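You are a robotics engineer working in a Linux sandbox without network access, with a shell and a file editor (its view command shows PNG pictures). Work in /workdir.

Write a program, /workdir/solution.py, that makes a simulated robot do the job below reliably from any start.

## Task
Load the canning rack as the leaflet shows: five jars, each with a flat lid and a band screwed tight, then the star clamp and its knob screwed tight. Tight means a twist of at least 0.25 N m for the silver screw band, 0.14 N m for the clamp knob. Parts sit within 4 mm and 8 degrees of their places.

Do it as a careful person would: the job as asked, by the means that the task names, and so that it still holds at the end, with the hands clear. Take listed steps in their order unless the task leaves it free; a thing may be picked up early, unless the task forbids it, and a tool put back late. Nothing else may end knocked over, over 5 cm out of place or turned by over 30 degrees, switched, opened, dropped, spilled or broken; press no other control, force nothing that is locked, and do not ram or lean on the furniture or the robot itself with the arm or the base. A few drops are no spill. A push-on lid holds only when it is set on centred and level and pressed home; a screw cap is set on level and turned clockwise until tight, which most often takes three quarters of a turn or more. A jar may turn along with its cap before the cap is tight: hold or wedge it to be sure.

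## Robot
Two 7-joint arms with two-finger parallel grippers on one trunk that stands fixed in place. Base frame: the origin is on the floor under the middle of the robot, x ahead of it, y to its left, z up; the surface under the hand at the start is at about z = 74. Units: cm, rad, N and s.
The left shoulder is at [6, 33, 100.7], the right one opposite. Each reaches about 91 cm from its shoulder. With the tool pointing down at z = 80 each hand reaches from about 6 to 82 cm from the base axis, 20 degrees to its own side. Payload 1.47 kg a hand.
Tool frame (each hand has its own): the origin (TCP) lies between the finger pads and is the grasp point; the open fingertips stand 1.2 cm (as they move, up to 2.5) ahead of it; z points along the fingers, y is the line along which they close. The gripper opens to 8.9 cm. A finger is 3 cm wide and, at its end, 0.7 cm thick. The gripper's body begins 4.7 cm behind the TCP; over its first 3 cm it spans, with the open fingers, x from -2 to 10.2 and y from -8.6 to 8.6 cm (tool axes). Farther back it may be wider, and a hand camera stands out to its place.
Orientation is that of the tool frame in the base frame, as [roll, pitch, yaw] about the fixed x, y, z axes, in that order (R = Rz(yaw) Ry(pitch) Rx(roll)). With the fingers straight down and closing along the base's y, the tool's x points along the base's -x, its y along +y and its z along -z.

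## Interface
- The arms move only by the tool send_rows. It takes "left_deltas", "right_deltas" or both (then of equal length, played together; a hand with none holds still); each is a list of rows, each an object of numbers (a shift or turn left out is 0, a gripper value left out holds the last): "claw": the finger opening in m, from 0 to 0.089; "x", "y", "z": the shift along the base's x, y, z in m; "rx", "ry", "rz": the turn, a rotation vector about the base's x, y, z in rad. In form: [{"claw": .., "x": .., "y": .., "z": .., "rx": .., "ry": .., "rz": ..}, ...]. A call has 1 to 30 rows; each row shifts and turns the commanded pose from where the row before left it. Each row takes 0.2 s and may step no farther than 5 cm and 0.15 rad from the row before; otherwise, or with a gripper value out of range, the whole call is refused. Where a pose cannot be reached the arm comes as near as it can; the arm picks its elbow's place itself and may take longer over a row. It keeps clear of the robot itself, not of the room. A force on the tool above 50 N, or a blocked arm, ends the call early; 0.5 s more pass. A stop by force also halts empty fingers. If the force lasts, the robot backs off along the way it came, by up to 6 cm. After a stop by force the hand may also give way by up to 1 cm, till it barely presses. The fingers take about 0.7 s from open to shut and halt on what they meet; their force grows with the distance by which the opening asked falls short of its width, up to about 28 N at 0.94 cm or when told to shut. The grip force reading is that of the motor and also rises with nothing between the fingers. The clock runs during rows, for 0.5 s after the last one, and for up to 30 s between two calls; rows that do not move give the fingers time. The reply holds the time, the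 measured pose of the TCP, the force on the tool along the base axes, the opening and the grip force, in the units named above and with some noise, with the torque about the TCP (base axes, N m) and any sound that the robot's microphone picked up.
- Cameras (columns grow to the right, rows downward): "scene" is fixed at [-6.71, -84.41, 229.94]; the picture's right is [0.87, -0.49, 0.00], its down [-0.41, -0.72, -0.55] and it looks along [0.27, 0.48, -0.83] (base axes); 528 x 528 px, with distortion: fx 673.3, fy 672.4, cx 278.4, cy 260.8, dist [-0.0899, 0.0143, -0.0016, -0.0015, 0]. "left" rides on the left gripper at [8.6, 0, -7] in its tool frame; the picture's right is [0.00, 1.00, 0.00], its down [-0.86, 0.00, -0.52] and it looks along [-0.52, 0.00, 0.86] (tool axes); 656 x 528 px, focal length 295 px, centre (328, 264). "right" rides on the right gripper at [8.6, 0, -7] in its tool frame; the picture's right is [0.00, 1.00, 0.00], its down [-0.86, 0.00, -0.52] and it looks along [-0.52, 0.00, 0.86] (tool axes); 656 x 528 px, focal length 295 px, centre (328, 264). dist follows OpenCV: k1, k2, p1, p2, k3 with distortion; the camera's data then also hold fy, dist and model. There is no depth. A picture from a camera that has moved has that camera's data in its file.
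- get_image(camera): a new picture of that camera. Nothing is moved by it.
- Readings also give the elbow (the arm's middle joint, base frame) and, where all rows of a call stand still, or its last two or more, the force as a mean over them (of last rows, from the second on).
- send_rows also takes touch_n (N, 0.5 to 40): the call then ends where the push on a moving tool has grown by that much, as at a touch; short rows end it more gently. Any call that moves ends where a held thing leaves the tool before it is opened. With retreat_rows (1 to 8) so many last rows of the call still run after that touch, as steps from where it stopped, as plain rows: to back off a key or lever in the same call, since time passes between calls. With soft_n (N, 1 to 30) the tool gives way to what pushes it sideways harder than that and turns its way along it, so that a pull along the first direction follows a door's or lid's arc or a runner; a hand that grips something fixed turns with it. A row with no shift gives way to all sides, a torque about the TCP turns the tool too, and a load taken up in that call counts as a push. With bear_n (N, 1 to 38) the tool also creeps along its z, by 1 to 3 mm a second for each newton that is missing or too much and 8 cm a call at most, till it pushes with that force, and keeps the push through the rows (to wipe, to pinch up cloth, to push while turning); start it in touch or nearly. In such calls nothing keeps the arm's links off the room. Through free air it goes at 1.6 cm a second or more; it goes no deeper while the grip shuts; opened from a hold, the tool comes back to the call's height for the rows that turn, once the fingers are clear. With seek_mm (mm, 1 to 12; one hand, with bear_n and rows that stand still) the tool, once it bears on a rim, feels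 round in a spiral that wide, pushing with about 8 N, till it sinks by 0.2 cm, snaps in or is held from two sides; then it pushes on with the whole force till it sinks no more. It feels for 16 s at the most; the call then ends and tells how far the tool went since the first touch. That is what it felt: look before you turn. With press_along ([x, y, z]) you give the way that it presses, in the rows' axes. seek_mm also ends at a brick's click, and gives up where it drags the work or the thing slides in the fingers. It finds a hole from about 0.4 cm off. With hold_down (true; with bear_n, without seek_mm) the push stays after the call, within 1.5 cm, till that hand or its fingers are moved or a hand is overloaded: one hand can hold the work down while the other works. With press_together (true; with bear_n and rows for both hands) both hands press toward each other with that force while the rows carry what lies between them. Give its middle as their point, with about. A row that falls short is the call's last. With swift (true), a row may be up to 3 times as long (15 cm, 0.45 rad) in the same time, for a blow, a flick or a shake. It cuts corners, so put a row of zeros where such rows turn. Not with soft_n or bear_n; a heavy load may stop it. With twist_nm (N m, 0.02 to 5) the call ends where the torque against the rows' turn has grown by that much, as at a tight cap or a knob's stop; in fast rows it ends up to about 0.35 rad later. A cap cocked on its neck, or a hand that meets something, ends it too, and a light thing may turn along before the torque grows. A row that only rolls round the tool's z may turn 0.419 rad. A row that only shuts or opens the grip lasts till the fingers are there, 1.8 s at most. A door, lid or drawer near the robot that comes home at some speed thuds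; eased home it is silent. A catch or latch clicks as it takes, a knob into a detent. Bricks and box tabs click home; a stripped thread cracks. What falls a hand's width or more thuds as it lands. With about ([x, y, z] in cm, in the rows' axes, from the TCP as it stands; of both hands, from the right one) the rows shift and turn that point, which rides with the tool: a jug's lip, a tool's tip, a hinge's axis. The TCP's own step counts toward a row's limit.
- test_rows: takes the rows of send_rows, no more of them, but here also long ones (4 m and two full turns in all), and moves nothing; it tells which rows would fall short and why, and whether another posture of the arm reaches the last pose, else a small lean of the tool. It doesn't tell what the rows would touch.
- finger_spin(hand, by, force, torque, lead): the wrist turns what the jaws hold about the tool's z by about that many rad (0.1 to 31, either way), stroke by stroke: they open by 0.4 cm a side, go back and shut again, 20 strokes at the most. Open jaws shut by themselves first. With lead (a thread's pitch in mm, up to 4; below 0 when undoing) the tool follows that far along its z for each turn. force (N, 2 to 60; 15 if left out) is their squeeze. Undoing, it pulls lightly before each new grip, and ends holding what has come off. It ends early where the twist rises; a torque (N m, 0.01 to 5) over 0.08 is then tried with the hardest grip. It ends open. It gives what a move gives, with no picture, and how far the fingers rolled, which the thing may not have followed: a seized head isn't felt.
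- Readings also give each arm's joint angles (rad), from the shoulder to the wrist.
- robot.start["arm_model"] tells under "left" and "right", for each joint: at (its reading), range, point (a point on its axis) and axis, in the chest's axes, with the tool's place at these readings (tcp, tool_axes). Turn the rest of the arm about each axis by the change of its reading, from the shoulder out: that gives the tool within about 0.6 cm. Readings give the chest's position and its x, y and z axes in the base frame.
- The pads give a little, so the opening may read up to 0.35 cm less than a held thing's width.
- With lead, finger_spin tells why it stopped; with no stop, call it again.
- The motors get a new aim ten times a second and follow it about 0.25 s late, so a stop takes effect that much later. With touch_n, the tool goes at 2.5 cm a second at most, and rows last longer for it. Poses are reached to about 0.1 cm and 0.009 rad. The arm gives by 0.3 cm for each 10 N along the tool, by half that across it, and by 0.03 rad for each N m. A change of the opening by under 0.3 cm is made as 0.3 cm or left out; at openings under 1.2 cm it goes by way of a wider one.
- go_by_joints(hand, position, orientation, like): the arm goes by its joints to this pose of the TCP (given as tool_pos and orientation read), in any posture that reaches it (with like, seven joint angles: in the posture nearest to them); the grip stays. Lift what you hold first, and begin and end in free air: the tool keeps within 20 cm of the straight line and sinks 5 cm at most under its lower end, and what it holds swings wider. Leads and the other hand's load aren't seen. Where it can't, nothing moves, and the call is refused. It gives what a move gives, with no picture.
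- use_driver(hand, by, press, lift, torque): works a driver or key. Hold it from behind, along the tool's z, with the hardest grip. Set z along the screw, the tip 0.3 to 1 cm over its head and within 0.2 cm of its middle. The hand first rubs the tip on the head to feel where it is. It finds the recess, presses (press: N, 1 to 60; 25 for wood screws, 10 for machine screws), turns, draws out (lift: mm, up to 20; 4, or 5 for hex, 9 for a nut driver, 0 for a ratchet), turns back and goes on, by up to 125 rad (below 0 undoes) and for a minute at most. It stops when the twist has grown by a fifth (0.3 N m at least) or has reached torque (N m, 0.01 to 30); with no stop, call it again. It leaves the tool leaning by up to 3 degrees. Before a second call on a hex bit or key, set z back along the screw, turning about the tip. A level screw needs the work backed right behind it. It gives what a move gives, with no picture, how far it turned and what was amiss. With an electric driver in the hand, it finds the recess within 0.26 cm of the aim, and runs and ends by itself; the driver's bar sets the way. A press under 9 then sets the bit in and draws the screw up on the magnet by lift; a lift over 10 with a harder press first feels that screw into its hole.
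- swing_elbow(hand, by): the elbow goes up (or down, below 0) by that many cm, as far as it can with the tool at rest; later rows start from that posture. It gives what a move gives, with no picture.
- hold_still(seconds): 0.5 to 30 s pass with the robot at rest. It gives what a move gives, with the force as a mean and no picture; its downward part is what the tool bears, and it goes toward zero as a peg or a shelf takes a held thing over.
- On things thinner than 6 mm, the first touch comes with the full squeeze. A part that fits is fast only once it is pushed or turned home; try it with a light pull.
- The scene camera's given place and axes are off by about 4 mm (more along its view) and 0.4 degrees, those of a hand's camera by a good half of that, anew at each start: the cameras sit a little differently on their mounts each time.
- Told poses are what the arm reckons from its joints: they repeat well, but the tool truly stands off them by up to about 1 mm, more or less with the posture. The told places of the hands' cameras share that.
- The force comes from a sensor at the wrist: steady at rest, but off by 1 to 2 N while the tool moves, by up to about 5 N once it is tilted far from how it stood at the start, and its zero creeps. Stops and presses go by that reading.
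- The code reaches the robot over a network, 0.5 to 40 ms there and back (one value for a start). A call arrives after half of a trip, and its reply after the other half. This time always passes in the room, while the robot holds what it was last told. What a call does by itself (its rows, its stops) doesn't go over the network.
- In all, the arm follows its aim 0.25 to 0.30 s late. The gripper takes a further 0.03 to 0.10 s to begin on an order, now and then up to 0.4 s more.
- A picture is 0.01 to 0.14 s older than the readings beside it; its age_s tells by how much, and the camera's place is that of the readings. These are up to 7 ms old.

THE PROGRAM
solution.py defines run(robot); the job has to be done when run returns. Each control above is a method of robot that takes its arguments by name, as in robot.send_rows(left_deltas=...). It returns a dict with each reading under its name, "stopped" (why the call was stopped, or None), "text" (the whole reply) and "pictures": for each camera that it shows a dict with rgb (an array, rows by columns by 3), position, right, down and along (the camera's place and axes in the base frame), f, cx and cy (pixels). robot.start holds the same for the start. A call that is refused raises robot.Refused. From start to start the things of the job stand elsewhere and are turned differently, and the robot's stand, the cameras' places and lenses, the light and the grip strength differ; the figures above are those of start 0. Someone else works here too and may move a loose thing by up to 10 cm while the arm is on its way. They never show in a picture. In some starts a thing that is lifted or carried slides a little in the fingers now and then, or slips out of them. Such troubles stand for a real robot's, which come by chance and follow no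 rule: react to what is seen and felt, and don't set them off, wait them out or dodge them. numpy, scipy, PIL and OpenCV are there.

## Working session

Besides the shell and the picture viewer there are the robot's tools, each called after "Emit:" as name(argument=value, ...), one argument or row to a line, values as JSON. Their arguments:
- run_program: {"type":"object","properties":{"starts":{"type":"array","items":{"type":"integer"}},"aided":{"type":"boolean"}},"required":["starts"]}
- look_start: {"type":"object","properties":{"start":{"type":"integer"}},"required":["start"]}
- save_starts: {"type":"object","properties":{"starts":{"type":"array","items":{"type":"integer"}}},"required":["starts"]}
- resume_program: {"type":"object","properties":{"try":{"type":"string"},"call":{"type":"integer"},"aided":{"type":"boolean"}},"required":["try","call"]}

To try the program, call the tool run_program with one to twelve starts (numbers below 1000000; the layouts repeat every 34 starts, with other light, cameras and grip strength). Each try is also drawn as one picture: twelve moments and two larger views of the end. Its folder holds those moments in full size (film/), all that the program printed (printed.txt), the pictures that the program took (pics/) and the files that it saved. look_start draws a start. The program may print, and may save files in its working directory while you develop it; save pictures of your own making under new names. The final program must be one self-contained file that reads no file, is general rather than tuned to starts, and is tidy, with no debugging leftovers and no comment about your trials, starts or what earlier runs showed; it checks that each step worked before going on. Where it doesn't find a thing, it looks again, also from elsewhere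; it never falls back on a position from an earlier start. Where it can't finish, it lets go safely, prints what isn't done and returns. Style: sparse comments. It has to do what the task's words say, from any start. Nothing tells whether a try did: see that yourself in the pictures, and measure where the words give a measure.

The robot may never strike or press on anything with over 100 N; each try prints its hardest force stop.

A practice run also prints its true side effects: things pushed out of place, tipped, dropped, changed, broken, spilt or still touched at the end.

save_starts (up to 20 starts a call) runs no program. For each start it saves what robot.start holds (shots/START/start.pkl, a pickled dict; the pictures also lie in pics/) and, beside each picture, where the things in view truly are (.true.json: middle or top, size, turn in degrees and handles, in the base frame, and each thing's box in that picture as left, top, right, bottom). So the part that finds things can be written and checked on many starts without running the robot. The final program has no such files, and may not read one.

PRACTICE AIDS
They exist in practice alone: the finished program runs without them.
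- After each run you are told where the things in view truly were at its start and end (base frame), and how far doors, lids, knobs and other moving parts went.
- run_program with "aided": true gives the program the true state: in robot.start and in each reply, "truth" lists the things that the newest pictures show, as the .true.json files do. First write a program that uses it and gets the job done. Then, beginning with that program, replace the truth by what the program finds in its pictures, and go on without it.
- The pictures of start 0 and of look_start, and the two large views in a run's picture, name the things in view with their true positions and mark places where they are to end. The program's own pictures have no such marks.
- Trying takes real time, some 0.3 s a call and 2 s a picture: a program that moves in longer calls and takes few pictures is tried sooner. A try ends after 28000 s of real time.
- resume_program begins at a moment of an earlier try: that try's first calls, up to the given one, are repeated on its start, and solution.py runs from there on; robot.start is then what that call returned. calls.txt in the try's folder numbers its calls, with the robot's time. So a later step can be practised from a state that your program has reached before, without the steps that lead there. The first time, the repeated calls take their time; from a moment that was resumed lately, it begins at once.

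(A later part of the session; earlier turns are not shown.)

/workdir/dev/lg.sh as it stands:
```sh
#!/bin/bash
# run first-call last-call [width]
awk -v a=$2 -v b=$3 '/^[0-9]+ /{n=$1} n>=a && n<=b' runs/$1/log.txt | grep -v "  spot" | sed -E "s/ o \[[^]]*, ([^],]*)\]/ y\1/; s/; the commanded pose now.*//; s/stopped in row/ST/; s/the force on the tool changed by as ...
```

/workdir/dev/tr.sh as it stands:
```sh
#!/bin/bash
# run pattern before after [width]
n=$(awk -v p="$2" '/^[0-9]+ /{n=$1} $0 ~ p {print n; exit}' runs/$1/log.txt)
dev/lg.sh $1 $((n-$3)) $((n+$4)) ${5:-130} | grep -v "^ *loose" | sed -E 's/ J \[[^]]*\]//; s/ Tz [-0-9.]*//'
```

Emit:
run_program(
  starts=[231,73,301,302,303,304,305,306,307,308,309,310],
  aided=true,
)

```text
start 231: the program ran to its end; ended at 1265 s after 632 calls; force stops 0; side effects: none; picture: runs/035_start231/film.png
truly, at the start (base frame, cm): round canning rack middle [58.3, 2.8, 79.6], turned -93.0 degrees; open strawberry jam jar middle [40.2, 18.7, 77.6], turned -68.0 degrees; flat gold lid middle [68.9, -17.1, 76.0], turned -94.0 degrees; open strawberry jam jar middle [41.5, 34.0, 77.6], turned 172.0 degrees; flat gold lid middle [68.2, -25.3, 76.0], turned -94.0 degrees; open strawberry jam jar middle [46.9, 52.4, 77.6], turned -3.0 degrees; flat gold lid middle [67.6, -33.5, 76.0], turned -94.0 degrees; open strawberry jam jar middle [53.6, 19.5, 77.6], turned -76.0 degrees; flat gold lid middle [60.8, -20.6, 76.0], turned -94.0 degrees; open strawberry jam jar middle [49.6, 29.9, 77.6], turned -88.0 degrees; flat gold lid middle [60.2, -28.8, 76.0], turned -94.0 degrees; blue star clamp middle [67.0, 38.5, 77.0], turned -51.0 degrees; silver screw band middle [40.4, -13.5, 74.7],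 turned -152.0 degrees; silver screw band middle [37.3, -1.1, 74.7], turned -13.0 degrees; silver screw band middle [49.2, -44.0, 74.7], turned 49.0 degrees; silver screw band middle [50.7, -18.4, 74.7], turned 95.0 degrees
truly, at the end (base frame, cm): round canning rack middle [58.2, 2.9, 79.6], turned -93.0 degrees; open strawberry jam jar middle [60.2, -4.5, 78.3], turned -96.0 degrees; flat gold lid middle [60.9, 9.9, 81.8], turned -73.0 degrees; open strawberry jam jar middle [52.0, -1.0, 78.3], turned 136.0 degrees; flat gold lid middle [52.3, 7.7, 81.8], turned -81.0 degrees; open strawberry jam jar middle [52.3, 7.7, 78.3], turned -12.0 degrees; flat gold lid middle [51.9, -1.0, 81.8], turned -69.0 degrees; open strawberry jam jar middle [65.8, 2.5, 78.3], turned -101.0 degrees; flat gold lid middle [65.7, 2.5, 81.8], turned -82.0 degrees; open strawberry jam jar middle [60.9, 9.9, 78.3], turned -142.0 degrees; flat gold lid middle [60.2, -4.5, 81.8], turned -70.0 degrees; blue star clamp middle [58.6, 2.8, 83.0], turned -94.0 degrees; silver screw band middle [52.3, 7.7, 81.5], turned -140.0 degrees; silver screw band middle [60.9, 9.9, 81.5], turned -42.0 degrees; silver screw band middle [52.0, -1.0, 81.5], turned 87.0 degrees; silver screw band middle [65.8, 2.5, 81.5], turned 96.0 degrees
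Tightened a knob to 0.22 N m
The rack is loaded.

start 73: the program ran to its end; ended at 1344 s after 696 calls; force stops 0; side effects: none; picture: runs/035_start73/film.png
truly, at the start (base frame, cm): round canning rack middle [52.1, 9.5, 79.6], turned -91.0 degrees; open strawberry jam jar middle [35.8, 24.9, 77.6], turned -81.0 degrees; flat gold lid middle [62.3, -10.3, 76.0], turned -90.0 degrees; open strawberry jam jar middle [41.7, 43.2, 77.6], turned -157.0 degrees; flat gold lid middle [62.3, -18.5, 76.0], turned -90.0 degrees; open strawberry jam jar middle [32.4, 50.1, 77.6], turned 79.0 degrees; flat gold lid middle [62.3, -26.7, 76.0], turned -90.0 degrees; open strawberry jam jar middle [37.3, 33.6, 77.6], turned -93.0 degrees; flat gold lid middle [54.5, -14.4, 76.0], turned -90.0 degrees; open strawberry jam jar middle [44.0, 57.8, 77.6], turned -88.0 degrees; flat gold lid middle [54.5, -22.6, 76.0], turned -90.0 degrees; blue star clamp middle [61.4, 42.0, 77.0], turned -22.0 degrees; silver screw band middle [35.8, 13.0, 74.7], turned 166.0 degrees; silver screw band middle [35.8, -26.0, 74.7], turned -10.0 degrees; silver screw band middle [44.3, -21.9, 74.7], turned -155.0 degrees; silver screw band middle [39.9, -10.9, 74.7], turned -106.0 degrees
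truly, at the end (base frame, cm): round canning rack middle [52.1, 9.6, 79.6], turned -91.0 degrees; open strawberry jam jar middle [59.7, 9.5, 78.3], turned -58.0 degrees; flat gold lid middle [54.5, 16.7, 81.8], turned -76.0 degrees; open strawberry jam jar middle [54.5, 16.7, 78.3], turned 136.0 degrees; flat gold lid middle [46.0, 14.0, 81.8], turned -60.0 degrees; open strawberry jam jar middle [45.9, 5.1, 78.3], turned 10.0 degrees; flat gold lid middle [45.9, 5.1, 81.8], turned -62.0 degrees; open strawberry jam jar middle [54.4, 2.3, 78.3], turned -146.0 degrees; flat gold lid middle [59.7, 9.6, 81.8], turned -77.0 degrees; open strawberry jam jar middle [46.0, 14.1, 78.3], turned -111.0 degrees; flat gold lid middle [54.4, 2.3, 81.8], turned -67.0 degrees; blue star clamp middle [52.3, 10.0, 83.0], turned -24.0 degrees; silver screw band middle [54.5, 16.7, 81.5], turned -115.0 degrees; silver screw band middle [54.4, 2.3, 81.5], turned -6.0 degrees; silver screw band middle [46.0, 14.1, 81.5], turned -150.0 degrees; silver screw band middle [59.7, 9.5, 81.5], turned -93.0 degrees
Trouble: the left arm did not arrive (stopped in row 3 (left hand): the held thing left the tool; the commanded pose is now the measured one)
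Tightened a knob to 0.21 N m
The rack is loaded.

start 301: the program ran to its end; ended at 1231 s after 654 calls; force stops 0; side effects: none; picture: runs/035_start301/film.png
truly, at the start (base frame, cm): round canning rack middle [56.5, 16.1, 79.6], turned -90.0 degrees; open strawberry jam jar middle [39.1, 25.2, 77.6], turned 155.0 degrees; flat gold lid middle [70.5, -4.8, 76.0], turned -98.0 degrees; open strawberry jam jar middle [41.3, 41.7, 77.6], turned 150.0 degrees; flat gold lid middle [69.4, -13.0, 76.0], turned -98.0 degrees; open strawberry jam jar middle [50.6, 60.7, 77.6], turned 116.0 degrees; flat gold lid middle [68.3, -21.1, 76.0], turned -98.0 degrees; open strawberry jam jar middle [50.6, 35.9, 77.6], turned -96.0 degrees; flat gold lid middle [62.2, -7.9, 76.0], turned -98.0 degrees; open strawberry jam jar middle [50.2, 46.8, 77.6], turned -86.0 degrees; flat gold lid middle [61.1, -16.0, 76.0], turned -98.0 degrees; blue star clamp middle [67.1, 48.3, 77.0], turned -62.0 degrees; silver screw band middle [43.2, -0.8, 74.7], turned -34.0 degrees; silver screw band middle [37.7, -14.7, 74.7], turned 77.0 degrees; silver screw band middle [50.6, -30.5, 74.7], turned 122.0 degrees; silver screw band middle [72.5, 18.1, 74.7], turned 8.0 degrees
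truly, at the end (base frame, cm): round canning rack middle [56.5, 16.1, 79.6], turned -90.0 degrees; open strawberry jam jar middle [58.9, 9.0, 78.3], turned 136.0 degrees; flat gold lid middle [50.3, 11.6, 81.8], turned -115.0 degrees; open strawberry jam jar middle [50.3, 11.6, 78.3], turned 108.0 degrees; flat gold lid middle [50.3, 20.5, 81.8], turned -52.0 degrees; open strawberry jam jar middle [50.3, 20.5, 78.3], turned 106.0 degrees; flat gold lid middle [58.9, 9.0, 81.8], turned -67.0 degrees; open strawberry jam jar middle [64.0, 16.1, 78.3], turned -134.0 degrees; flat gold lid middle [58.8, 23.3, 81.8], turned -61.0 degrees; open strawberry jam jar middle [58.8, 23.3, 78.3], turned -159.0 degrees; flat gold lid middle [64.1, 16.1, 81.8], turned -91.0 degrees; blue star clamp middle [56.9, 16.1, 83.0], turned -88.0 degrees; silver screw band middle [64.0, 16.1, 81.5], turned -33.0 degrees; silver screw band middle [50.3, 20.5, 81.5], turned 113.0 degrees; silver screw band middle [50.3, 11.6, 81.5], turned 142.0 degrees; silver screw band middle [58.8, 23.3, 81.5], turned -53.0 degrees
Trouble: the jar is no longer under the hand
Trouble: the jar has been moved
Tightened a knob to 0.22 N m
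The rack is loaded.

start 302: the program ran to its end; ended at 1305 s after 650 calls; force stops 0; side effects: none; picture: runs/035_start302/film.png
truly, at the start (base frame, cm): round canning rack middle [60.5, 25.0, 79.6], turned -90.0 degrees; open strawberry jam jar middle [59.8, 70.5, 77.6], turned -53.0 degrees; flat gold lid middle [72.4, 5.9, 76.0], turned -91.0 degrees; open strawberry jam jar middle [54.1, 44.1, 77.6], turned 136.0 degrees; flat gold lid middle [72.2, -2.2, 76.0], turned -91.0 degrees; open strawberry jam jar middle [45.3, 65.9, 77.6], turned -160.0 degrees; flat gold lid middle [72.0, -10.4, 76.0], turned -91.0 degrees; open strawberry jam jar middle [43.1, 35.3, 77.6], turned 120.0 degrees; flat gold lid middle [64.5, 2.0, 76.0], turned -91.0 degrees; open strawberry jam jar middle [45.2, 56.0, 77.6], turned -121.0 degrees; flat gold lid middle [64.3, -6.2, 76.0], turned -91.0 degrees; blue star clamp middle [70.1, 51.6, 77.0], turned -50.0 degrees; silver screw band middle [44.4, 18.3, 74.7], turned -66.0 degrees; silver screw band middle [45.9, -7.9, 74.7], turned -79.0 degrees; silver screw band middle [48.1, -17.9, 74.7], turned -147.0 degrees; silver screw band middle [54.0, 5.4, 74.7], turned -35.0 degrees
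truly, at the end (base frame, cm): round canning rack middle [60.4, 25.1, 79.6], turned -90.0 degrees; open strawberry jam jar middle [54.3, 29.4, 78.3], turned -73.0 degrees; flat gold lid middle [54.3, 29.4, 81.8], turned -75.0 degrees; open strawberry jam jar middle [68.0, 25.2, 78.3], turned 95.0 degrees; flat gold lid middle [62.8, 18.0, 81.8], turned -96.0 degrees; open strawberry jam jar middle [54.4, 20.8, 78.3], turned 109.0 degrees; flat gold lid middle [54.4, 20.7, 81.8], turned -86.0 degrees; open strawberry jam jar middle [62.9, 18.0, 78.3], turned 88.0 degrees; flat gold lid middle [62.6, 32.2, 81.8], turned -57.0 degrees; open strawberry jam jar middle [62.6, 32.3, 78.3], turned -146.0 degrees; flat gold lid middle [67.9, 25.2, 81.8], turned -81.0 degrees; blue star clamp middle [60.9, 25.1, 83.0], turned -92.0 degrees; silver screw band middle [62.6, 32.3, 81.5], turned 46.0 degrees; silver screw band middle [54.3, 29.4, 81.5], turned -53.0 degrees; silver screw band middle [62.9, 18.0, 81.5], turned -148.0 degrees; silver screw band middle [68.0, 25.2, 81.5], turned -34.0 degrees
Tightened a knob to 0.21 N m
The rack is loaded.

start 303: the program ran to its end; ended at 1311 s after 665 calls; force stops 0; side effects: none; picture: runs/035_start303/film.png
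truly, at the start (base frame, cm): round canning rack middle [63.0, 4.0, 79.6], turned -75.0 degrees; open strawberry jam jar middle [50.1, 24.4, 77.6], turned 89.0 degrees; flat gold lid middle [69.9, -15.7, 76.0], turned -92.0 degrees; open strawberry jam jar middle [40.5, 33.0, 77.6], turned -80.0 degrees; flat gold lid middle [69.6, -23.9, 76.0], turned -92.0 degrees; open strawberry jam jar middle [41.5, 48.7, 77.6], turned -27.0 degrees; flat gold lid middle [69.3, -32.1, 76.0], turned -92.0 degrees; open strawberry jam jar middle [42.9, 3.2, 77.6], turned 61.0 degrees; flat gold lid middle [62.0, -19.6, 76.0], turned -92.0 degrees; open strawberry jam jar middle [61.0, 51.1, 77.6], turned -96.0 degrees; flat gold lid middle [61.7, -27.8, 76.0], turned -92.0 degrees; blue star clamp middle [68.6, 30.0, 77.0], turned -73.0 degrees; silver screw band middle [41.6, -28.7, 74.7], turned 174.0 degrees; silver screw band middle [42.8, -7.1, 74.7], turned -75.0 degrees; silver screw band middle [45.3, -18.3, 74.7], turned -175.0 degrees; silver screw band middle [41.5, -36.3, 74.7], turned 9.0 degrees
truly, at the end (base frame, cm): round canning rack middle [63.0, 4.0, 79.6], turned -75.0 degrees; open strawberry jam jar middle [70.3, 6.1, 78.3], turned 79.0 degrees; flat gold lid middle [70.3, 6.1, 81.8], turned -66.0 degrees; open strawberry jam jar middle [58.3, -1.9, 78.3], turned -102.0 degrees; flat gold lid middle [67.2, -2.3, 81.8], turned -77.0 degrees; open strawberry jam jar middle [55.9, 6.6, 78.3], turned -141.0 degrees; flat gold lid middle [58.3, -1.9, 81.8], turned -76.0 degrees; open strawberry jam jar middle [67.2, -2.3, 78.3], turned 16.0 degrees; flat gold lid middle [63.3, 11.5, 81.8], turned -79.0 degrees; open strawberry jam jar middle [63.3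, 11.5, 78.3], turned -159.0 degrees; flat gold lid middle [55.8, 6.7, 81.8], turned -72.0 degrees; blue star clamp middle [63.5, 4.1, 83.0], turned -76.0 degrees; silver screw band middle [55.9, 6.6, 81.5], turned 146.0 degrees; silver screw band middle [70.3, 6.1, 81.5], turned -24.0 degrees; silver screw band middle [63.3, 11.5, 81.5], turned 174.0 degrees; silver screw band middle [58.3, -1.9, 81.5], turned 15.0 degrees
Trouble: the band binds on its thread
Tightened a knob to 0.22 N m
The rack is loaded.

start 304: the program ran to its end; ended at 1275 s after 670 calls; force stops 0; side effects: none; picture: runs/035_start304/film.png
truly, at the start (base frame, cm): round canning rack middle [52.7, 10.3, 79.6], turned -92.0 degrees; open strawberry jam jar middle [72.1, 16.9, 77.6], turned 141.0 degrees; flat gold lid middle [76.4, -10.2, 76.0], turned -97.0 degrees; open strawberry jam jar middle [57.8, 61.8, 77.6], turned -166.0 degrees; flat gold lid middle [75.5, -18.3, 76.0], turned -97.0 degrees; open strawberry jam jar middle [45.4, 34.7, 77.6], turned -118.0 degrees; flat gold lid middle [74.5, -26.5, 76.0], turned -97.0 degrees; open strawberry jam jar middle [54.7, 33.3, 77.6], turned -83.0 degrees; flat gold lid middle [68.2, -13.4, 76.0], turned -97.0 degrees; open strawberry jam jar middle [52.7, 43.4, 77.6], turned -85.0 degrees; flat gold lid middle [67.2, -21.5, 76.0], turned -97.0 degrees; blue star clamp middle [70.2, 44.3, 77.0], turned -39.0 degrees; silver screw band middle [76.7, 3.8, 74.7], turned 123.0 degrees; silver screw band middle [47.6, -34.3, 74.7], turned 67.0 degrees; silver screw band middle [46.0, -14.0, 74.7], turned -90.0 degrees; silver screw band middle [57.1, -32.6, 74.7], turned -18.0 degrees
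truly, at the end (base frame, cm): round canning rack middle [52.7, 10.3, 79.6], turned -92.0 degrees; open strawberry jam jar middle [60.2, 10.1, 78.3], turned 124.0 degrees; flat gold lid middle [46.3, 6.0, 81.8], turned -82.0 degrees; open strawberry jam jar middle [46.6, 14.9, 78.3], turned -174.0 degrees; flat gold lid middle [54.8, 3.0, 81.8], turned -66.0 degrees; open strawberry jam jar middle [55.2, 17.4, 78.3], turned -176.0 degrees; flat gold lid middle [46.6, 14.9, 81.8], turned -51.0 degrees; open strawberry jam jar middle [54.8, 3.0, 78.3], turned -128.0 degrees; flat gold lid middle [55.2, 17.4, 81.8], turned -81.0 degrees; open strawberry jam jar middle [46.3, 6.0, 78.3], turned -135.0 degrees; flat gold lid middle [60.2, 10.1, 81.8], turned -76.0 degrees; blue star clamp middle [53.1, 10.3, 83.0], turned -92.0 degrees; silver screw band middle [46.3, 6.0, 81.5], turned 101.0 degrees; silver screw band middle [46.6, 14.9, 81.5], turned 82.0 degrees; silver screw band middle [55.2, 17.4, 81.5], turned -108.0 degrees; silver screw band middle [60.2, 10.1, 81.5], turned 7.0 degrees
Trouble: the jar is no longer under the hand
Trouble: the jar has been moved
Centring [0.34 0.48 0.  ]
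Tightened a knob to 0.22 N m
The rack is loaded.

start 305: the program ran to its end; ended at 1266 s after 648 calls; force stops 0; side effects: none; picture: runs/035_start305/film.png
truly, at the start (base frame, cm): round canning rack middle [55.6, 5.2, 79.6], turned 173.0 degrees; open strawberry jam jar middle [45.1, 26.8, 77.6], turned 19.0 degrees; flat gold lid middle [74.4, -15.9, 76.0], turned -94.0 degrees; open strawberry jam jar middle [51.1, 55.4, 77.6], turned -22.0 degrees; flat gold lid middle [73.7, -24.1, 76.0], turned -94.0 degrees; open strawberry jam jar middle [47.4, 36.8, 77.6], turned -97.0 degrees; flat gold lid middle [73.1, -32.3, 76.0], turned -94.0 degrees; open strawberry jam jar middle [54.7, 26.8, 77.6], turned -76.0 degrees; flat gold lid middle [66.3, -19.4, 76.0], turned -94.0 degrees; open strawberry jam jar middle [55.9, 37.3, 77.6], turned -90.0 degrees; flat gold lid middle [65.6, -27.6, 76.0], turned -94.0 degrees; blue star clamp middle [69.5, 39.7, 77.0], turned -71.0 degrees; silver screw band middle [55.3, -13.5, 74.7], turned -126.0 degrees; silver screw band middle [46.3, -26.1, 74.7], turned 95.0 degrees; silver screw band middle [69.2, -42.4, 74.7], turned -5.0 degrees; silver screw band middle [45.5, -15.6, 74.7], turned 105.0 degrees
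truly, at the end (base frame, cm): round canning rack middle [55.6, 5.2, 79.6], turned 173.0 degrees; open strawberry jam jar middle [54.6, -2.2, 78.3], turned -15.0 degrees; flat gold lid middle [48.1, 3.7, 81.8], turned -72.0 degrees; open strawberry jam jar middle [51.8, 11.8, 78.3], turned -72.0 degrees; flat gold lid middle [62.4, 2.1, 81.8], turned -77.0 degrees; open strawberry jam jar middle [48.2, 3.7, 78.3], turned -160.0 degrees; flat gold lid middle [54.6, -2.3, 81.8], turned -74.0 degrees; open strawberry jam jar middle [62.4, 2.1, 78.3], turned -108.0 degrees; flat gold lid middle [60.7, 10.8, 81.8], turned -76.0 degrees; open strawberry jam jar middle [60.7, 10.8, 78.3], turned -127.0 degrees; flat gold lid middle [51.8, 11.8, 81.8], turned -65.0 degrees; blue star clamp middle [56.0, 5.1, 83.0], turned -111.0 degrees; silver screw band middle [60.7, 10.8, 81.5], turned -115.0 degrees; silver screw band middle [51.8, 11.8, 81.5], turned 110.0 degrees; silver screw band middle [48.2, 3.7, 81.5], turned 32.0 degrees; silver screw band middle [62.4, 2.1, 81.5], turned 111.0 degrees
Tightened a knob to 0.23 N m
The rack is loaded.

start 306: the program ran to its end; ended at 1285 s after 645 calls; force stops 0; side effects: none; picture: runs/035_start306/film.png
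truly, at the start (base frame, cm): round canning rack middle [52.4, 8.0, 79.6], turned -91.0 degrees; open strawberry jam jar middle [44.1, 34.3, 77.6], turned -109.0 degrees; flat gold lid middle [60.3, -11.8, 76.0], turned -83.0 degrees; open strawberry jam jar middle [35.1, 16.6, 77.6], turned 43.0 degrees; flat gold lid middle [61.3, -19.9, 76.0], turned -83.0 degrees; open strawberry jam jar middle [33.3, 40.4, 77.6], turned -31.0 degrees; flat gold lid middle [62.3, -28.1, 76.0], turned -83.0 degrees; open strawberry jam jar middle [44.0, 45.1, 77.6], turned 13.0 degrees; flat gold lid middle [53.0, -16.8, 76.0], turned -83.0 degrees; open strawberry jam jar middle [47.8, 57.0, 77.6], turned 97.0 degrees; flat gold lid middle [54.0, -24.9, 76.0], turned -83.0 degrees; blue star clamp middle [70.9, 37.2, 77.0], turned -63.0 degrees; silver screw band middle [32.9, 7.7, 74.7], turned 11.0 degrees; silver screw band middle [33.8, -1.5, 74.7], turned 65.0 degrees; silver screw band middle [42.8, -24.4, 74.7], turned 98.0 degrees; silver screw band middle [42.1, -38.0, 74.7], turned -27.0 degrees
truly, at the end (base frame, cm): round canning rack middle [52.4, 8.0, 79.6], turned -91.0 degrees; open strawberry jam jar middle [54.6, 0.8, 78.3], turned -155.0 degrees; flat gold lid middle [54.8, 15.2, 81.8], turned -64.0 degrees; open strawberry jam jar middle [60.0, 7.9, 78.3], turned 37.0 degrees; flat gold lid middle [46.5, 12.5, 81.8], turned -61.0 degrees; open strawberry jam jar middle [46.2, 3.6, 78.3], turned -87.0 degrees; flat gold lid middle [46.3, 3.6, 81.8], turned -52.0 degrees; open strawberry jam jar middle [54.8, 15.2, 78.3], turned -55.0 degrees; flat gold lid middle [59.9, 7.9, 81.8], turned -71.0 degrees; open strawberry jam jar middle [46.5, 12.6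, 78.3], turned 83.0 degrees; flat gold lid middle [54.7, 0.8, 81.8], turned -53.0 degrees; blue star clamp middle [52.8, 8.0, 83.0], turned -92.0 degrees; silver screw band middle [54.8, 15.2, 81.5], turned 10.0 degrees; silver screw band middle [46.5, 12.6, 81.5], turned 68.0 degrees; silver screw band middle [54.6, 0.8, 81.5], turned 106.0 degrees; silver screw band middle [46.2, 3.6, 81.5], turned 7.0 degrees
Tightened a knob to 0.21 N m
The rack is loaded.

start 307: the program ran to its end; ended at 1281 s after 659 calls; force stops 0; side effects: none; picture: runs/035_start307/film.png
truly, at the start (base frame, cm): round canning rack middle [49.2, 10.1, 79.6], turned 90.0 degrees; open strawberry jam jar middle [37.7, 31.7, 77.6], turned 174.0 degrees; flat gold lid middle [64.4, -8.3, 76.0], turned -94.0 degrees; open strawberry jam jar middle [67.9, 15.8, 77.6], turned -95.0 degrees; flat gold lid middle [63.8, -16.5, 76.0], turned -94.0 degrees; open strawberry jam jar middle [40.4, 43.0, 77.6], turned 159.0 degrees; flat gold lid middle [63.3, -24.6, 76.0], turned -94.0 degrees; open strawberry jam jar middle [45.7, 31.3, 77.6], turned -87.0 degrees; flat gold lid middle [56.3, -11.8, 76.0], turned -94.0 degrees; open strawberry jam jar middle [43.8, 54.3, 77.6], turned -58.0 degrees; flat gold lid middle [55.8, -20.0, 76.0], turned -94.0 degrees; blue star clamp middle [61.8, 39.4, 77.0], turned -50.0 degrees; silver screw band middle [45.2, -26.8, 74.7], turned -153.0 degrees; silver screw band middle [43.0, -36.1, 74.7], turned 63.0 degrees; silver screw band middle [33.6, -25.3, 74.7], turned 109.0 degrees; silver screw band middle [38.8, -6.7, 74.7], turned -104.0 degrees
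truly, at the end (base frame, cm): round canning rack middle [49.2, 10.0, 79.6], turned 90.0 degrees; open strawberry jam jar middle [46.8, 2.8, 78.3], turned 124.0 degrees; flat gold lid middle [55.2, 14.5, 81.8], turned -84.0 degrees; open strawberry jam jar middle [55.3, 5.6, 78.3], turned -88.0 degrees; flat gold lid middle [55.3, 5.6, 81.8], turned -89.0 degrees; open strawberry jam jar middle [46.8, 17.2, 78.3], turned 117.0 degrees; flat gold lid middle [46.8, 2.8, 81.8], turned -67.0 degrees; open strawberry jam jar middle [55.2, 14.5, 78.3], turned -114.0 degrees; flat gold lid middle [46.8, 17.2, 81.8], turned -81.0 degrees; open strawberry jam jar middle [41.6, 10.0, 78.3], turned -170.0 degrees; flat gold lid middle [41.7, 10.0, 81.8], turned -79.0 degrees; blue star clamp middle [49.6, 10.3, 83.0], turned -54.0 degrees; silver screw band middle [55.3, 5.6, 81.5], turned -179.0 degrees; silver screw band middle [46.8, 2.8, 81.5], turned 94.0 degrees; silver screw band middle [41.6, 10.0, 81.5], turned 113.0 degrees; silver screw band middle [55.2, 14.5, 81.5], turned -78.0 degrees
Centring [ 0.52 -0.15  0.  ]
Tightened a knob to 0.21 N m
The rack is loaded.

start 308: the program ran to its end; ended at 1307 s after 673 calls; force stops 0; side effects: none; picture: runs/035_start308/film.png
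truly, at the start (base frame, cm): round canning rack middle [58.1, 26.9, 79.6], turned 171.0 degrees; open strawberry jam jar middle [57.9, 66.0, 77.6], turned -94.0 degrees; flat gold lid middle [67.3, -0.3, 76.0], turned -90.0 degrees; open strawberry jam jar middle [40.3, 42.0, 77.6], turned -103.0 degrees; flat gold lid middle [67.3, -8.5, 76.0], turned -90.0 degrees; open strawberry jam jar middle [48.8, 62.2, 77.6], turned -36.0 degrees; flat gold lid middle [67.3, -16.7, 76.0], turned -90.0 degrees; open strawberry jam jar middle [40.0, 30.3, 77.6], turned 6.0 degrees; flat gold lid middle [59.5, -4.4, 76.0], turned -90.0 degrees; open strawberry jam jar middle [47.6, 53.0, 77.6], turned -92.0 degrees; flat gold lid middle [59.5, -12.6, 76.0], turned -90.0 degrees; blue star clamp middle [63.2, 52.0, 77.0], turned -68.0 degrees; silver screw band middle [41.2, 2.2, 74.7], turned 94.0 degrees; silver screw band middle [47.4, -8.5, 74.7], turned 130.0 degrees; silver screw band middle [37.4, -16.6, 74.7], turned 96.0 degrees; silver screw band middle [59.0, -30.6, 74.7], turned 117.0 degrees
truly, at the end (base frame, cm): round canning rack middle [57.9, 26.9, 79.6], turned 171.0 degrees; open strawberry jam jar middle [50.5, 25.7, 78.3], turned 156.0 degrees; flat gold lid middle [63.2, 32.4, 81.8], turned -31.0 degrees; open strawberry jam jar middle [63.2, 32.4, 78.3], turned -125.0 degrees; flat gold lid middle [50.5, 25.7, 81.8], turned -66.0 degrees; open strawberry jam jar middle [54.4, 33.6, 78.3], turned -77.0 degrees; flat gold lid middle [56.9, 19.5, 81.8], turned -80.0 degrees; open strawberry jam jar middle [64.7, 23.7, 78.3], turned -11.0 degrees; flat gold lid middle [54.4, 33.5, 81.8], turned -63.0 degrees; open strawberry jam jar middle [56.9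, 19.5, 78.3], turned -126.0 degrees; flat gold lid middle [64.7, 23.7, 81.8], turned -67.0 degrees; blue star clamp middle [58.4, 26.7, 83.0], turned -116.0 degrees; silver screw band middle [54.4, 33.6, 81.5], turned 115.0 degrees; silver screw band middle [64.7, 23.7, 81.5], turned 136.0 degrees; silver screw band middle [50.5, 25.7, 81.5], turned 117.0 degrees; silver screw band middle [56.9, 19.5, 81.5], turned 132.0 degrees
Trouble: the jar is no longer under the hand
Trouble: the jar has been moved
Tightened a knob to 0.21 N m
The rack is loaded.

start 309: the program ran to its end; ended at 1002 s after 538 calls; force stops 0; side effects: none; picture: runs/035_start309/film.png
truly, at the start (base frame, cm): round canning rack middle [65.5, 10.0, 79.6], turned -90.0 degrees; open strawberry jam jar middle [48.3, 9.3, 77.6], turned -148.0 degrees; flat gold lid middle [72.9, -9.9, 76.0], turned -89.0 degrees; open strawberry jam jar middle [52.2, 38.5, 77.6], turned 148.0 degrees; flat gold lid middle [73.0, -18.1, 76.0], turned -89.0 degrees; open strawberry jam jar middle [53.2, 54.9, 77.6], turned -162.0 degrees; flat gold lid middle [73.1, -26.3, 76.0], turned -89.0 degrees; open strawberry jam jar middle [50.9, 27.1, 77.6], turned -112.0 degrees; flat gold lid middle [65.1, -14.1, 76.0], turned -89.0 degrees; open strawberry jam jar middle [60.9, 42.3, 77.6], turned -90.0 degrees; flat gold lid middle [65.2, -22.3, 76.0], turned -89.0 degrees; blue star clamp middle [76.5, 43.6, 77.0], turned -31.0 degrees; silver screw band middle [48.1, -7.8, 74.7], turned -8.0 degrees; silver screw band middle [54.9, -31.1, 74.7], turned 86.0 degrees; silver screw band middle [54.8, -16.9, 74.7], turned -98.0 degrees; silver screw band middle [83.1, 1.3, 74.7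], turned -31.0 degrees
truly, at the end (base frame, cm): round canning rack middle [65.5, 10.0, 79.6], turned -90.0 degrees; open strawberry jam jar middle [73.1, 10.1, 78.3], turned -151.0 degrees; flat gold lid middle [67.8, 17.2, 81.8], turned 135.0 degrees; open strawberry jam jar middle [59.6, 5.6, 78.3], turned 114.0 degrees; flat gold lid middle [67.9, 3.0, 81.8], turned -79.0 degrees; open strawberry jam jar middle [59.4, 14.3, 78.3], turned -175.0 degrees; flat gold lid middle [59.5, 5.5, 81.8], turned -62.0 degrees; open strawberry jam jar middle [67.9, 2.9, 78.3], turned -152.0 degrees; flat gold lid middle [73.0, 10.2, 81.8], turned -83.0 degrees; open strawberry jam jar middle [67.8, 17.2, 78.3], turned -145.0 degrees; flat gold lid middle [59.3, 14.3, 81.8], turned -89.0 degrees; blue star clamp middle [76.5, 43.6, 77.0], turned -31.0 degrees; silver screw band middle [73.1, 10.1, 81.5], turned -3.0 degrees; silver screw band middle [67.9, 2.9, 81.5], turned 85.0 degrees; silver screw band middle [67.8, 17.2, 81.5], turned -111.0 degrees; silver screw band middle [72.2, 27.9, 74.7], turned -30.0 degrees
Trouble: the band did not get through to its place
Trouble: the left arm did not arrive (None)
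Trouble: the left arm did not arrive (None)
Trouble: the left arm did not arrive (None)
Trouble: the left arm did not arrive (None)
Trouble: the left arm did not arrive (None)
Trouble: the left arm did not arrive (None)
Not done: 1 x band, 1 x star, 1 x knob

start 310: the program ran to its end; ended at 1348 s after 682 calls; force stops 0; side effects: none; picture: runs/035_start310/film.png
truly, at the start (base frame, cm): round canning rack middle [51.7, 8.4, 79.6], turned -89.0 degrees; open strawberry jam jar middle [43.3, 25.2, 77.6], turned 156.0 degrees; flat gold lid middle [68.4, -9.5, 76.0], turned -86.0 degrees; open strawberry jam jar middle [45.4, 37.1, 77.6], turned -71.0 degrees; flat gold lid middle [68.9, -17.6, 76.0], turned -86.0 degrees; open strawberry jam jar middle [39.2, 61.3, 77.6], turned 140.0 degrees; flat gold lid middle [69.5, -25.8, 76.0], turned -86.0 degrees; open strawberry jam jar middle [75.8, 20.6, 77.6], turned -174.0 degrees; flat gold lid middle [60.9, -14.1, 76.0], turned -86.0 degrees; open strawberry jam jar middle [45.2, 46.9, 77.6], turned 144.0 degrees; flat gold lid middle [61.4, -22.2, 76.0], turned -86.0 degrees; blue star clamp middle [66.8, 40.2, 77.0], turned -89.0 degrees; silver screw band middle [48.2, -11.5, 74.7], turned -100.0 degrees; silver screw band middle [59.3, -36.6, 74.7], turned -149.0 degrees; silver screw band middle [49.6, -28.2, 74.7], turned 13.0 degrees; silver screw band middle [51.0, -20.2, 74.7], turned -85.0 degrees
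truly, at the end (base frame, cm): round canning rack middle [51.6, 8.5, 79.6], turned -89.0 degrees; open strawberry jam jar middle [59.2, 8.8, 78.3], turned 142.0 degrees; flat gold lid middle [53.7, 15.8, 81.8], turned -64.0 degrees; open strawberry jam jar middle [54.2, 1.4, 78.3], turned -120.0 degrees; flat gold lid middle [45.4, 12.8, 81.8], turned -65.0 degrees; open strawberry jam jar middle [45.7, 4.1, 78.3], turned 67.0 degrees; flat gold lid middle [45.7, 4.1, 81.8], turned -59.0 degrees; open strawberry jam jar middle [45.4, 12.8, 78.3], turned 109.0 degrees; flat gold lid middle [59.2, 8.8, 81.8], turned -61.0 degrees; open strawberry jam jar middle [53.7, 15.8, 78.3], turned 71.0 degrees; flat gold lid middle [54.2, 1.4, 81.8], turned -60.0 degrees; blue star clamp middle [52.0, 8.6, 83.0], turned -90.0 degrees; silver screw band middle [53.7, 15.8, 81.5], turned -120.0 degrees; silver screw band middle [45.7, 4.1, 81.5], turned -116.0 degrees; silver screw band middle [54.2, 1.4, 81.5], turned 57.0 degrees; silver screw band middle [59.2, 8.8, 81.5], turned -61.0 degrees
Trouble: the jar is no longer under the hand
Trouble: the jar has been moved
Tightened a knob to 0.23 N m
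The rack is loaded.
```

```bash
cd /workdir && ls runs | tail -15 && dev/tr.sh 035_start309 "did not get through" 25 40
```

```text
033_start231
034_start3
034_start4
035_start231
035_start301
035_start302
035_start303
035_start304
035_start305
035_start306
035_start307
035_start308
035_start309
035_start310
035_start73
466 r t903 n1 p [59.14,14.42,83.31] y1.323 F [6.8,-4.3,9.3] g 5.44 27.0 
 held lid [-0.07 -0.09 1.41] tilt 1 yaw -86.0 [59.1,14.5,81.9]
 twist 0.05 [ 7. -4.8 9.3] 5.44 83.31
467 r t905 n3 p [59.12,14.39,83.31] y1.321 F [7.9,-2.9,8.4] g 5.44 26.8 
 held lid [-0.05 -0.08 1.41] tilt 1 yaw -86.0 [59.1,14.5,81.9]
468 r t906 n1 p [59.1,14.37,83.31] y1.288 F [8.3,-2.2,7.7] g 5.44 26.7 
 held lid [-0.12 -0.04 1.4 ] tilt 2 yaw -87.0 [59.1,14.4,81.9]
 twist 0.18 [ 8.5 -2.7 7.7] 5.44 83.31
469 r t907 n3 p [59.11,14.38,83.31] y1.285 F [7.7,-2.7,9.2] g 5.44 27.0 
 held lid [-0.14 -0.04 1.4 ] tilt 1 yaw -87.0 [59.1,14.4,81.9]
470 r t908 n1 p [59.13,14.37,83.3] y1.248 F [8.2,-2.7,9.1] g 5.44 27.0 
 held lid [-0.13 -0.06 1.39] tilt 1 yaw -87.0 [59.1,14.4,81.9]
 twist 0.26 [ 8.4 -3.2 9.1] 5.44 83.3
471 r t909 n3 p [59.09,14.37,83.32] y1.244 F [10.1,-1.2,8.6] g 5.44 26.4 
 held lid [-0.12 -0.03 1.41] tilt 2 yaw -88.0 [59.1,14.4,81.9]
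472 r t910 n1 p [59.13,14.35,83.33] y1.211 F [9.5,-2.3,9.2] g 5.44 26.9 
 held lid [-0.12 -0.08 1.42] tilt 2 yaw -89.0 [59.1,14.4,81.9]
 twist 0.34 [ 9.7 -2.8 9.2] 5.44 83.33
473 r t911 n3 p [59.23,14.34,83.29] y1.206 F [3.8,1.2,0.2] g 5.44 26.6 
 held lid [-0.1 -0.06 1.39] tilt 1 yaw -89.0 [59.2,14.4,81.9]
474 r t912 n3 p [59.26,14.36,83.28] y1.208 F [1.9,0.0,0.2] g 5.44 27.3 
 held lid [-0.12 -0.07 1.37] tilt 1 yaw -89.0 [59.2,14.4,81.9]
475 r t914 n3 p [59.3,14.3,83.29] y1.208 F [0.6,3.4,-2.4] g 5.44 27.0 
 held lid [-0.05 -0.03 1.39] tilt 0 yaw -89.0 [59.3,14.4,81.9]
476 r t916 n1 p [59.36,14.25,83.36] y1.208 F [-0.3,0.7,0.1] g 6.44 0.0 
477 r t917 n3 p [59.3,14.26,84.82] y1.208 F [-0.4,0.7,0.1] g 6.44 0.1 
478 r t919 n6 p [57.03,8.15,90.48] y1.208 F [-0.1,0.8,0.3] g 6.44 0.0 
479 PIC right confirm band
 measure band [59.4 14.34 80.71] [-0.07 -0.1 ] yaw 0.004 sup 1.00 scale 0.038
Tightened a band to 0.34 N m
== band 3
480 l t920 n1 p [35.0,52.0,103.02] y0.58 F [0.3,0.0,0.2] g 6.84 0.0 
481 r t924 n18 p [35.04,-50.09,102.93] y-0.534 F [-0.4,0.6,0.0] g 6.44 0.0 
482 l t928 n17 p [73.38,6.81,90.04] y-0.482 F [-0.1,0.3,0.2] g 6.84 0.1 
483 PIC left inspect band
 measure band [83.04 1.37 74. ] [-0.2 -0.2] yaw 0.000 sup 1.00 scale -0.024
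484 l t930 n8 p [82.51,1.6,78.91] y-0.496 F [0.0,-0.2,0.6] g 6.84 0.0 
485 PIC left hover band
 measure band [83.08 1.38 74. ] [0.04 0.01] yaw 0.000 sup 1.00 scale 0.031
486 l t932 n5 {'touch_n': 4.0} p [82.6,1.57,76.75] y-0.48 F [0.0,-0.1,0.3] g 6.84 0.1 
487 l t934 n1 p [82.61,1.57,76.76] y-0.48 F [0.2,-0.2,0.3] g 5.48 15.4 
 held band [-0.55 0. 1.96] tilt 0 yaw -31.0 [83.1,1.3,74.8]
488 l t936 n5 p [82.59,1.57,80.71] y-0.485 F [0.0,-0.2,0.1] g 5.48 15.5 
 held band [-0.56 0.01 2.01] tilt 1 yaw -31.0 [83.1,1.3,78.7]
489 l t942 n30 p [60.59,25.74,77.95] y-0.746 F [0.2,-0.2,0.2] g 5.48 15.7 
 held band [-0.6 -0.03 2.03] tilt 1 yaw -46.0 [61.0,25.4,75.9]
490 l t943 n3 p [64.62,26.33,77.99] y-0.763 F [-0.1,-0.1,0.1] g 5.48 15.9 
 held band [-0.54 0.05 2. ] tilt 1 yaw -47.0 [65.0,25.9,76.0]
491 l t947 n12 {'touch_n': 5} p [72.81,26.29,77.98] y-0.806 F [-0.2,0.3,0.1] g 5.48 15.8 left hand
 held band [-0.57 -0.01 1.98] tilt 0 yaw -50.0 [73.2,25.9,76.0]
Trouble: the band did not get through to its place
492 l t948 n1 p [72.81,26.29,77.99] y-0.806 F [-0.2,0.1,-0.1] g 5.48 16.0 
 held band [-0.58 -0.01 1.98] tilt 0 yaw -50.0 [73.2,25.9,76.0]
493 l t949 n2 p [72.81,26.29,77.99] y-0.806 F [-0.1,0.2,0.1] g 5.48 16.4 
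 held band [-0.58 -0.01 1.98] tilt 0 yaw -50.0 [73.2,25.9,76.0]
494 l t951 n4 {'touch_n': 5} p [71.59,28.18,78.01] y-0.481 F [0.2,0.0,0.2] g 5.48 15.5 
 held band [-0.55 0.02 2.02] tilt 0 yaw -31.0 [72.1,27.9,76.0]
495 l t954 n12 {'touch_n': 4.0} p [71.63,28.14,76.76] y-0.471 F [0.0,0.3,0.9] g 5.48 15.6 ST 10 (lef
 held band [-0.52 -0.04 1.99] tilt 0 yaw -30.0 [72.2,27.9,74.8]
lower band [ 0.1 -0.06 0. ] [0. 0.3 0.9]
496 l t954 n1 p [71.63,28.14,76.75] y-0.471 F [0.0,-0.2,0.1] g 6.52 0.1 
497 l t956 n3 p [71.62,28.1,78.26] y-0.471 F [0.2,-0.1,0.0] g 6.52 0.0 
498 l t958 n7 p [71.58,28.14,89.97] y-0.471 F [-0.1,0.2,0.2] g 6.52 0.0 
499 r t958 n1 p [35.02,-50.06,102.94] y-0.533 F [-0.4,0.5,-0.1] g 6.44 0.0 
500 r t959 n2 p [35.02,-50.06,102.95] y-0.533 F [-0.2,0.3,0.0] g 6.44 0.1 
== band 3
501 l t961 n8 p [68.24,21.07,91.71] y-0.433 F [-0.1,-0.2,0.3] g 6.52 0.0 left hand out of reach,ap
502 l t962 n4 p [68.17,20.92,91.78] y-0.433 F [-0.3,0.1,0.1] g 6.52 0.0 left hand out of reach,app
Trouble: the left arm did not arrive (None)
503 l t963 n1 p [68.17,20.91,91.78] y-0.433 F [-0.1,0.1,0.1] g 6.52 0.0 
504 l t964 n2 p [68.16,20.91,91.78] y-0.433 F [0.1,0.0,0.3] g 6.52 0.0 
505 r t964 n1 p [35.02,-50.06,102.95] y-0.533 F [-0.3,0.5,-0.1] g 6.44 0.1 
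506 r t965 n2 p [35.02,-50.06,102.95] y-0.533 F [-0.2,0.5,-0.1] g 6.44 0.0 
== band 3
507 l t967 n6 p [67.53,20.08,91.9] y-0.426 F [-0.1,0.2,0.0] g 6.52 0.0 left hand out of reach,appr
508 l t968 n4 p [67.32,19.87,91.96] y-0.417 F [-0.2,0.0,0.1] g 6.52 0.1 left hand out of reach,appr
Trouble: the left arm did not arrive (None)
509 l t969 n1 p [67.33,19.87,91.96] y-0.417 F [0.1,0.2,0.2] g 6.52 0.0 
510 l t970 n2 p [67.3,19.93,91.96] y-0.419 F [-0.3,0.0,0.1] g 6.52 0.2 
511 r t971 n1 p [35.02,-50.06,102.95] y-0.533 F [-0.5,0.3,0.0] g 6.44 0.1 
512 r t972 n2 p [35.02,-50.06,102.95] y-0.533 F [-0.4,0.3,0.1] g 6.44 0.1 
== band 3
513 l t973 n6 p [67.17,19.77,91.98] y-0.419 F [-0.1,-0.2,-0.1] g 6.52 0.1 left hand out of reach,ap
514 l t974 n4 p [67.08,19.72,91.96] y-0.417 F [0.0,0.1,-0.2] g 6.52 0.0 left hand out of reach,app
Trouble: the left arm did not arrive (None)
515 l t974 n1 p [67.08,19.64,91.96] y-0.417 F [0.0,0.0,-0.6] g 6.52 0.0 
516 l t975 n2 p [67.07,19.63,91.97] y-0.419 F [-0.2,0.1,-0.2] g 6.52 0.1 
517 r t976 n1 p [35.02,-50.06,102.95] y-0.533 F [-0.4,0.3,0.0] g 6.44 0.0 
518 r t977 n2 p [35.01,-50.07,102.95] y-0.532 F [-0.5,0.4,0.1] g 6.44 0.1 
== band 3
519 l t978 n6 p [66.83,19.48,91.95] y-0.419 F [0.2,0.0,0.0] g 6.52 0.1 left hand out of reach,appr
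520 l t979 n4 p [66.71,19.33,91.97] y-0.419 F [-0.1,0.5,0.0] g 6.52 0.1 left hand out of reach,app
Trouble: the left arm did not arrive (None)
521 l t980 n1 p [66.71,19.33,91.97] y-0.419 F [0.0,0.4,0.0] g 6.52 0.1 
522 l t981 n2 p [66.71,19.33,91.97] y-0.419 F [-0.1,0.3,-0.2] g 6.52 0.1 
523 r t982 n1 p [35.01,-50.07,102.95] y-0.532 F [-0.5,0.4,0.0] g 6.44 0.1 
524 r t983 n2 p [35.02,-50.06,102.95] y-0.532 F [-0.4,0.3,0.1] g 6.44 0.0 
== band 3
525 l t984 n6 p [66.7,19.33,91.97] y-0.419 F [0.0,0.2,-0.2] g 6.52 0.1 left hand out of reach,appr
526 l t985 n4 p [66.59,19.24,91.99] y-0.419 F [-0.3,0.2,-0.2] g 6.52 0.0 left hand out of reach,ap
Trouble: the left arm did not arrive (None)
527 l t986 n1 p [66.59,19.22,92.0] y-0.419 F [-0.2,0.2,-0.1] g 6.52 0.1 
528 l t987 n2 p [66.55,19.27,91.99] y-0.419 F [-0.1,0.4,-0.5] g 6.52 0.0 
529 r t988 n1 p [35.02,-50.06,102.95] y-0.532 F [-0.3,0.2,0.2] g 6.44 0.0 
530 r t988 n2 p [35.02,-50.06,102.95] y-0.532 F [-0.3,0.3,0.0] g 6.44 0.0 
== band 3
531 l t990 n6 p [66.46,19.18,92.0] y-0.419 F [-0.1,-0.1,-0.3] g 6.52 0.0 left hand out of reach,ap
```

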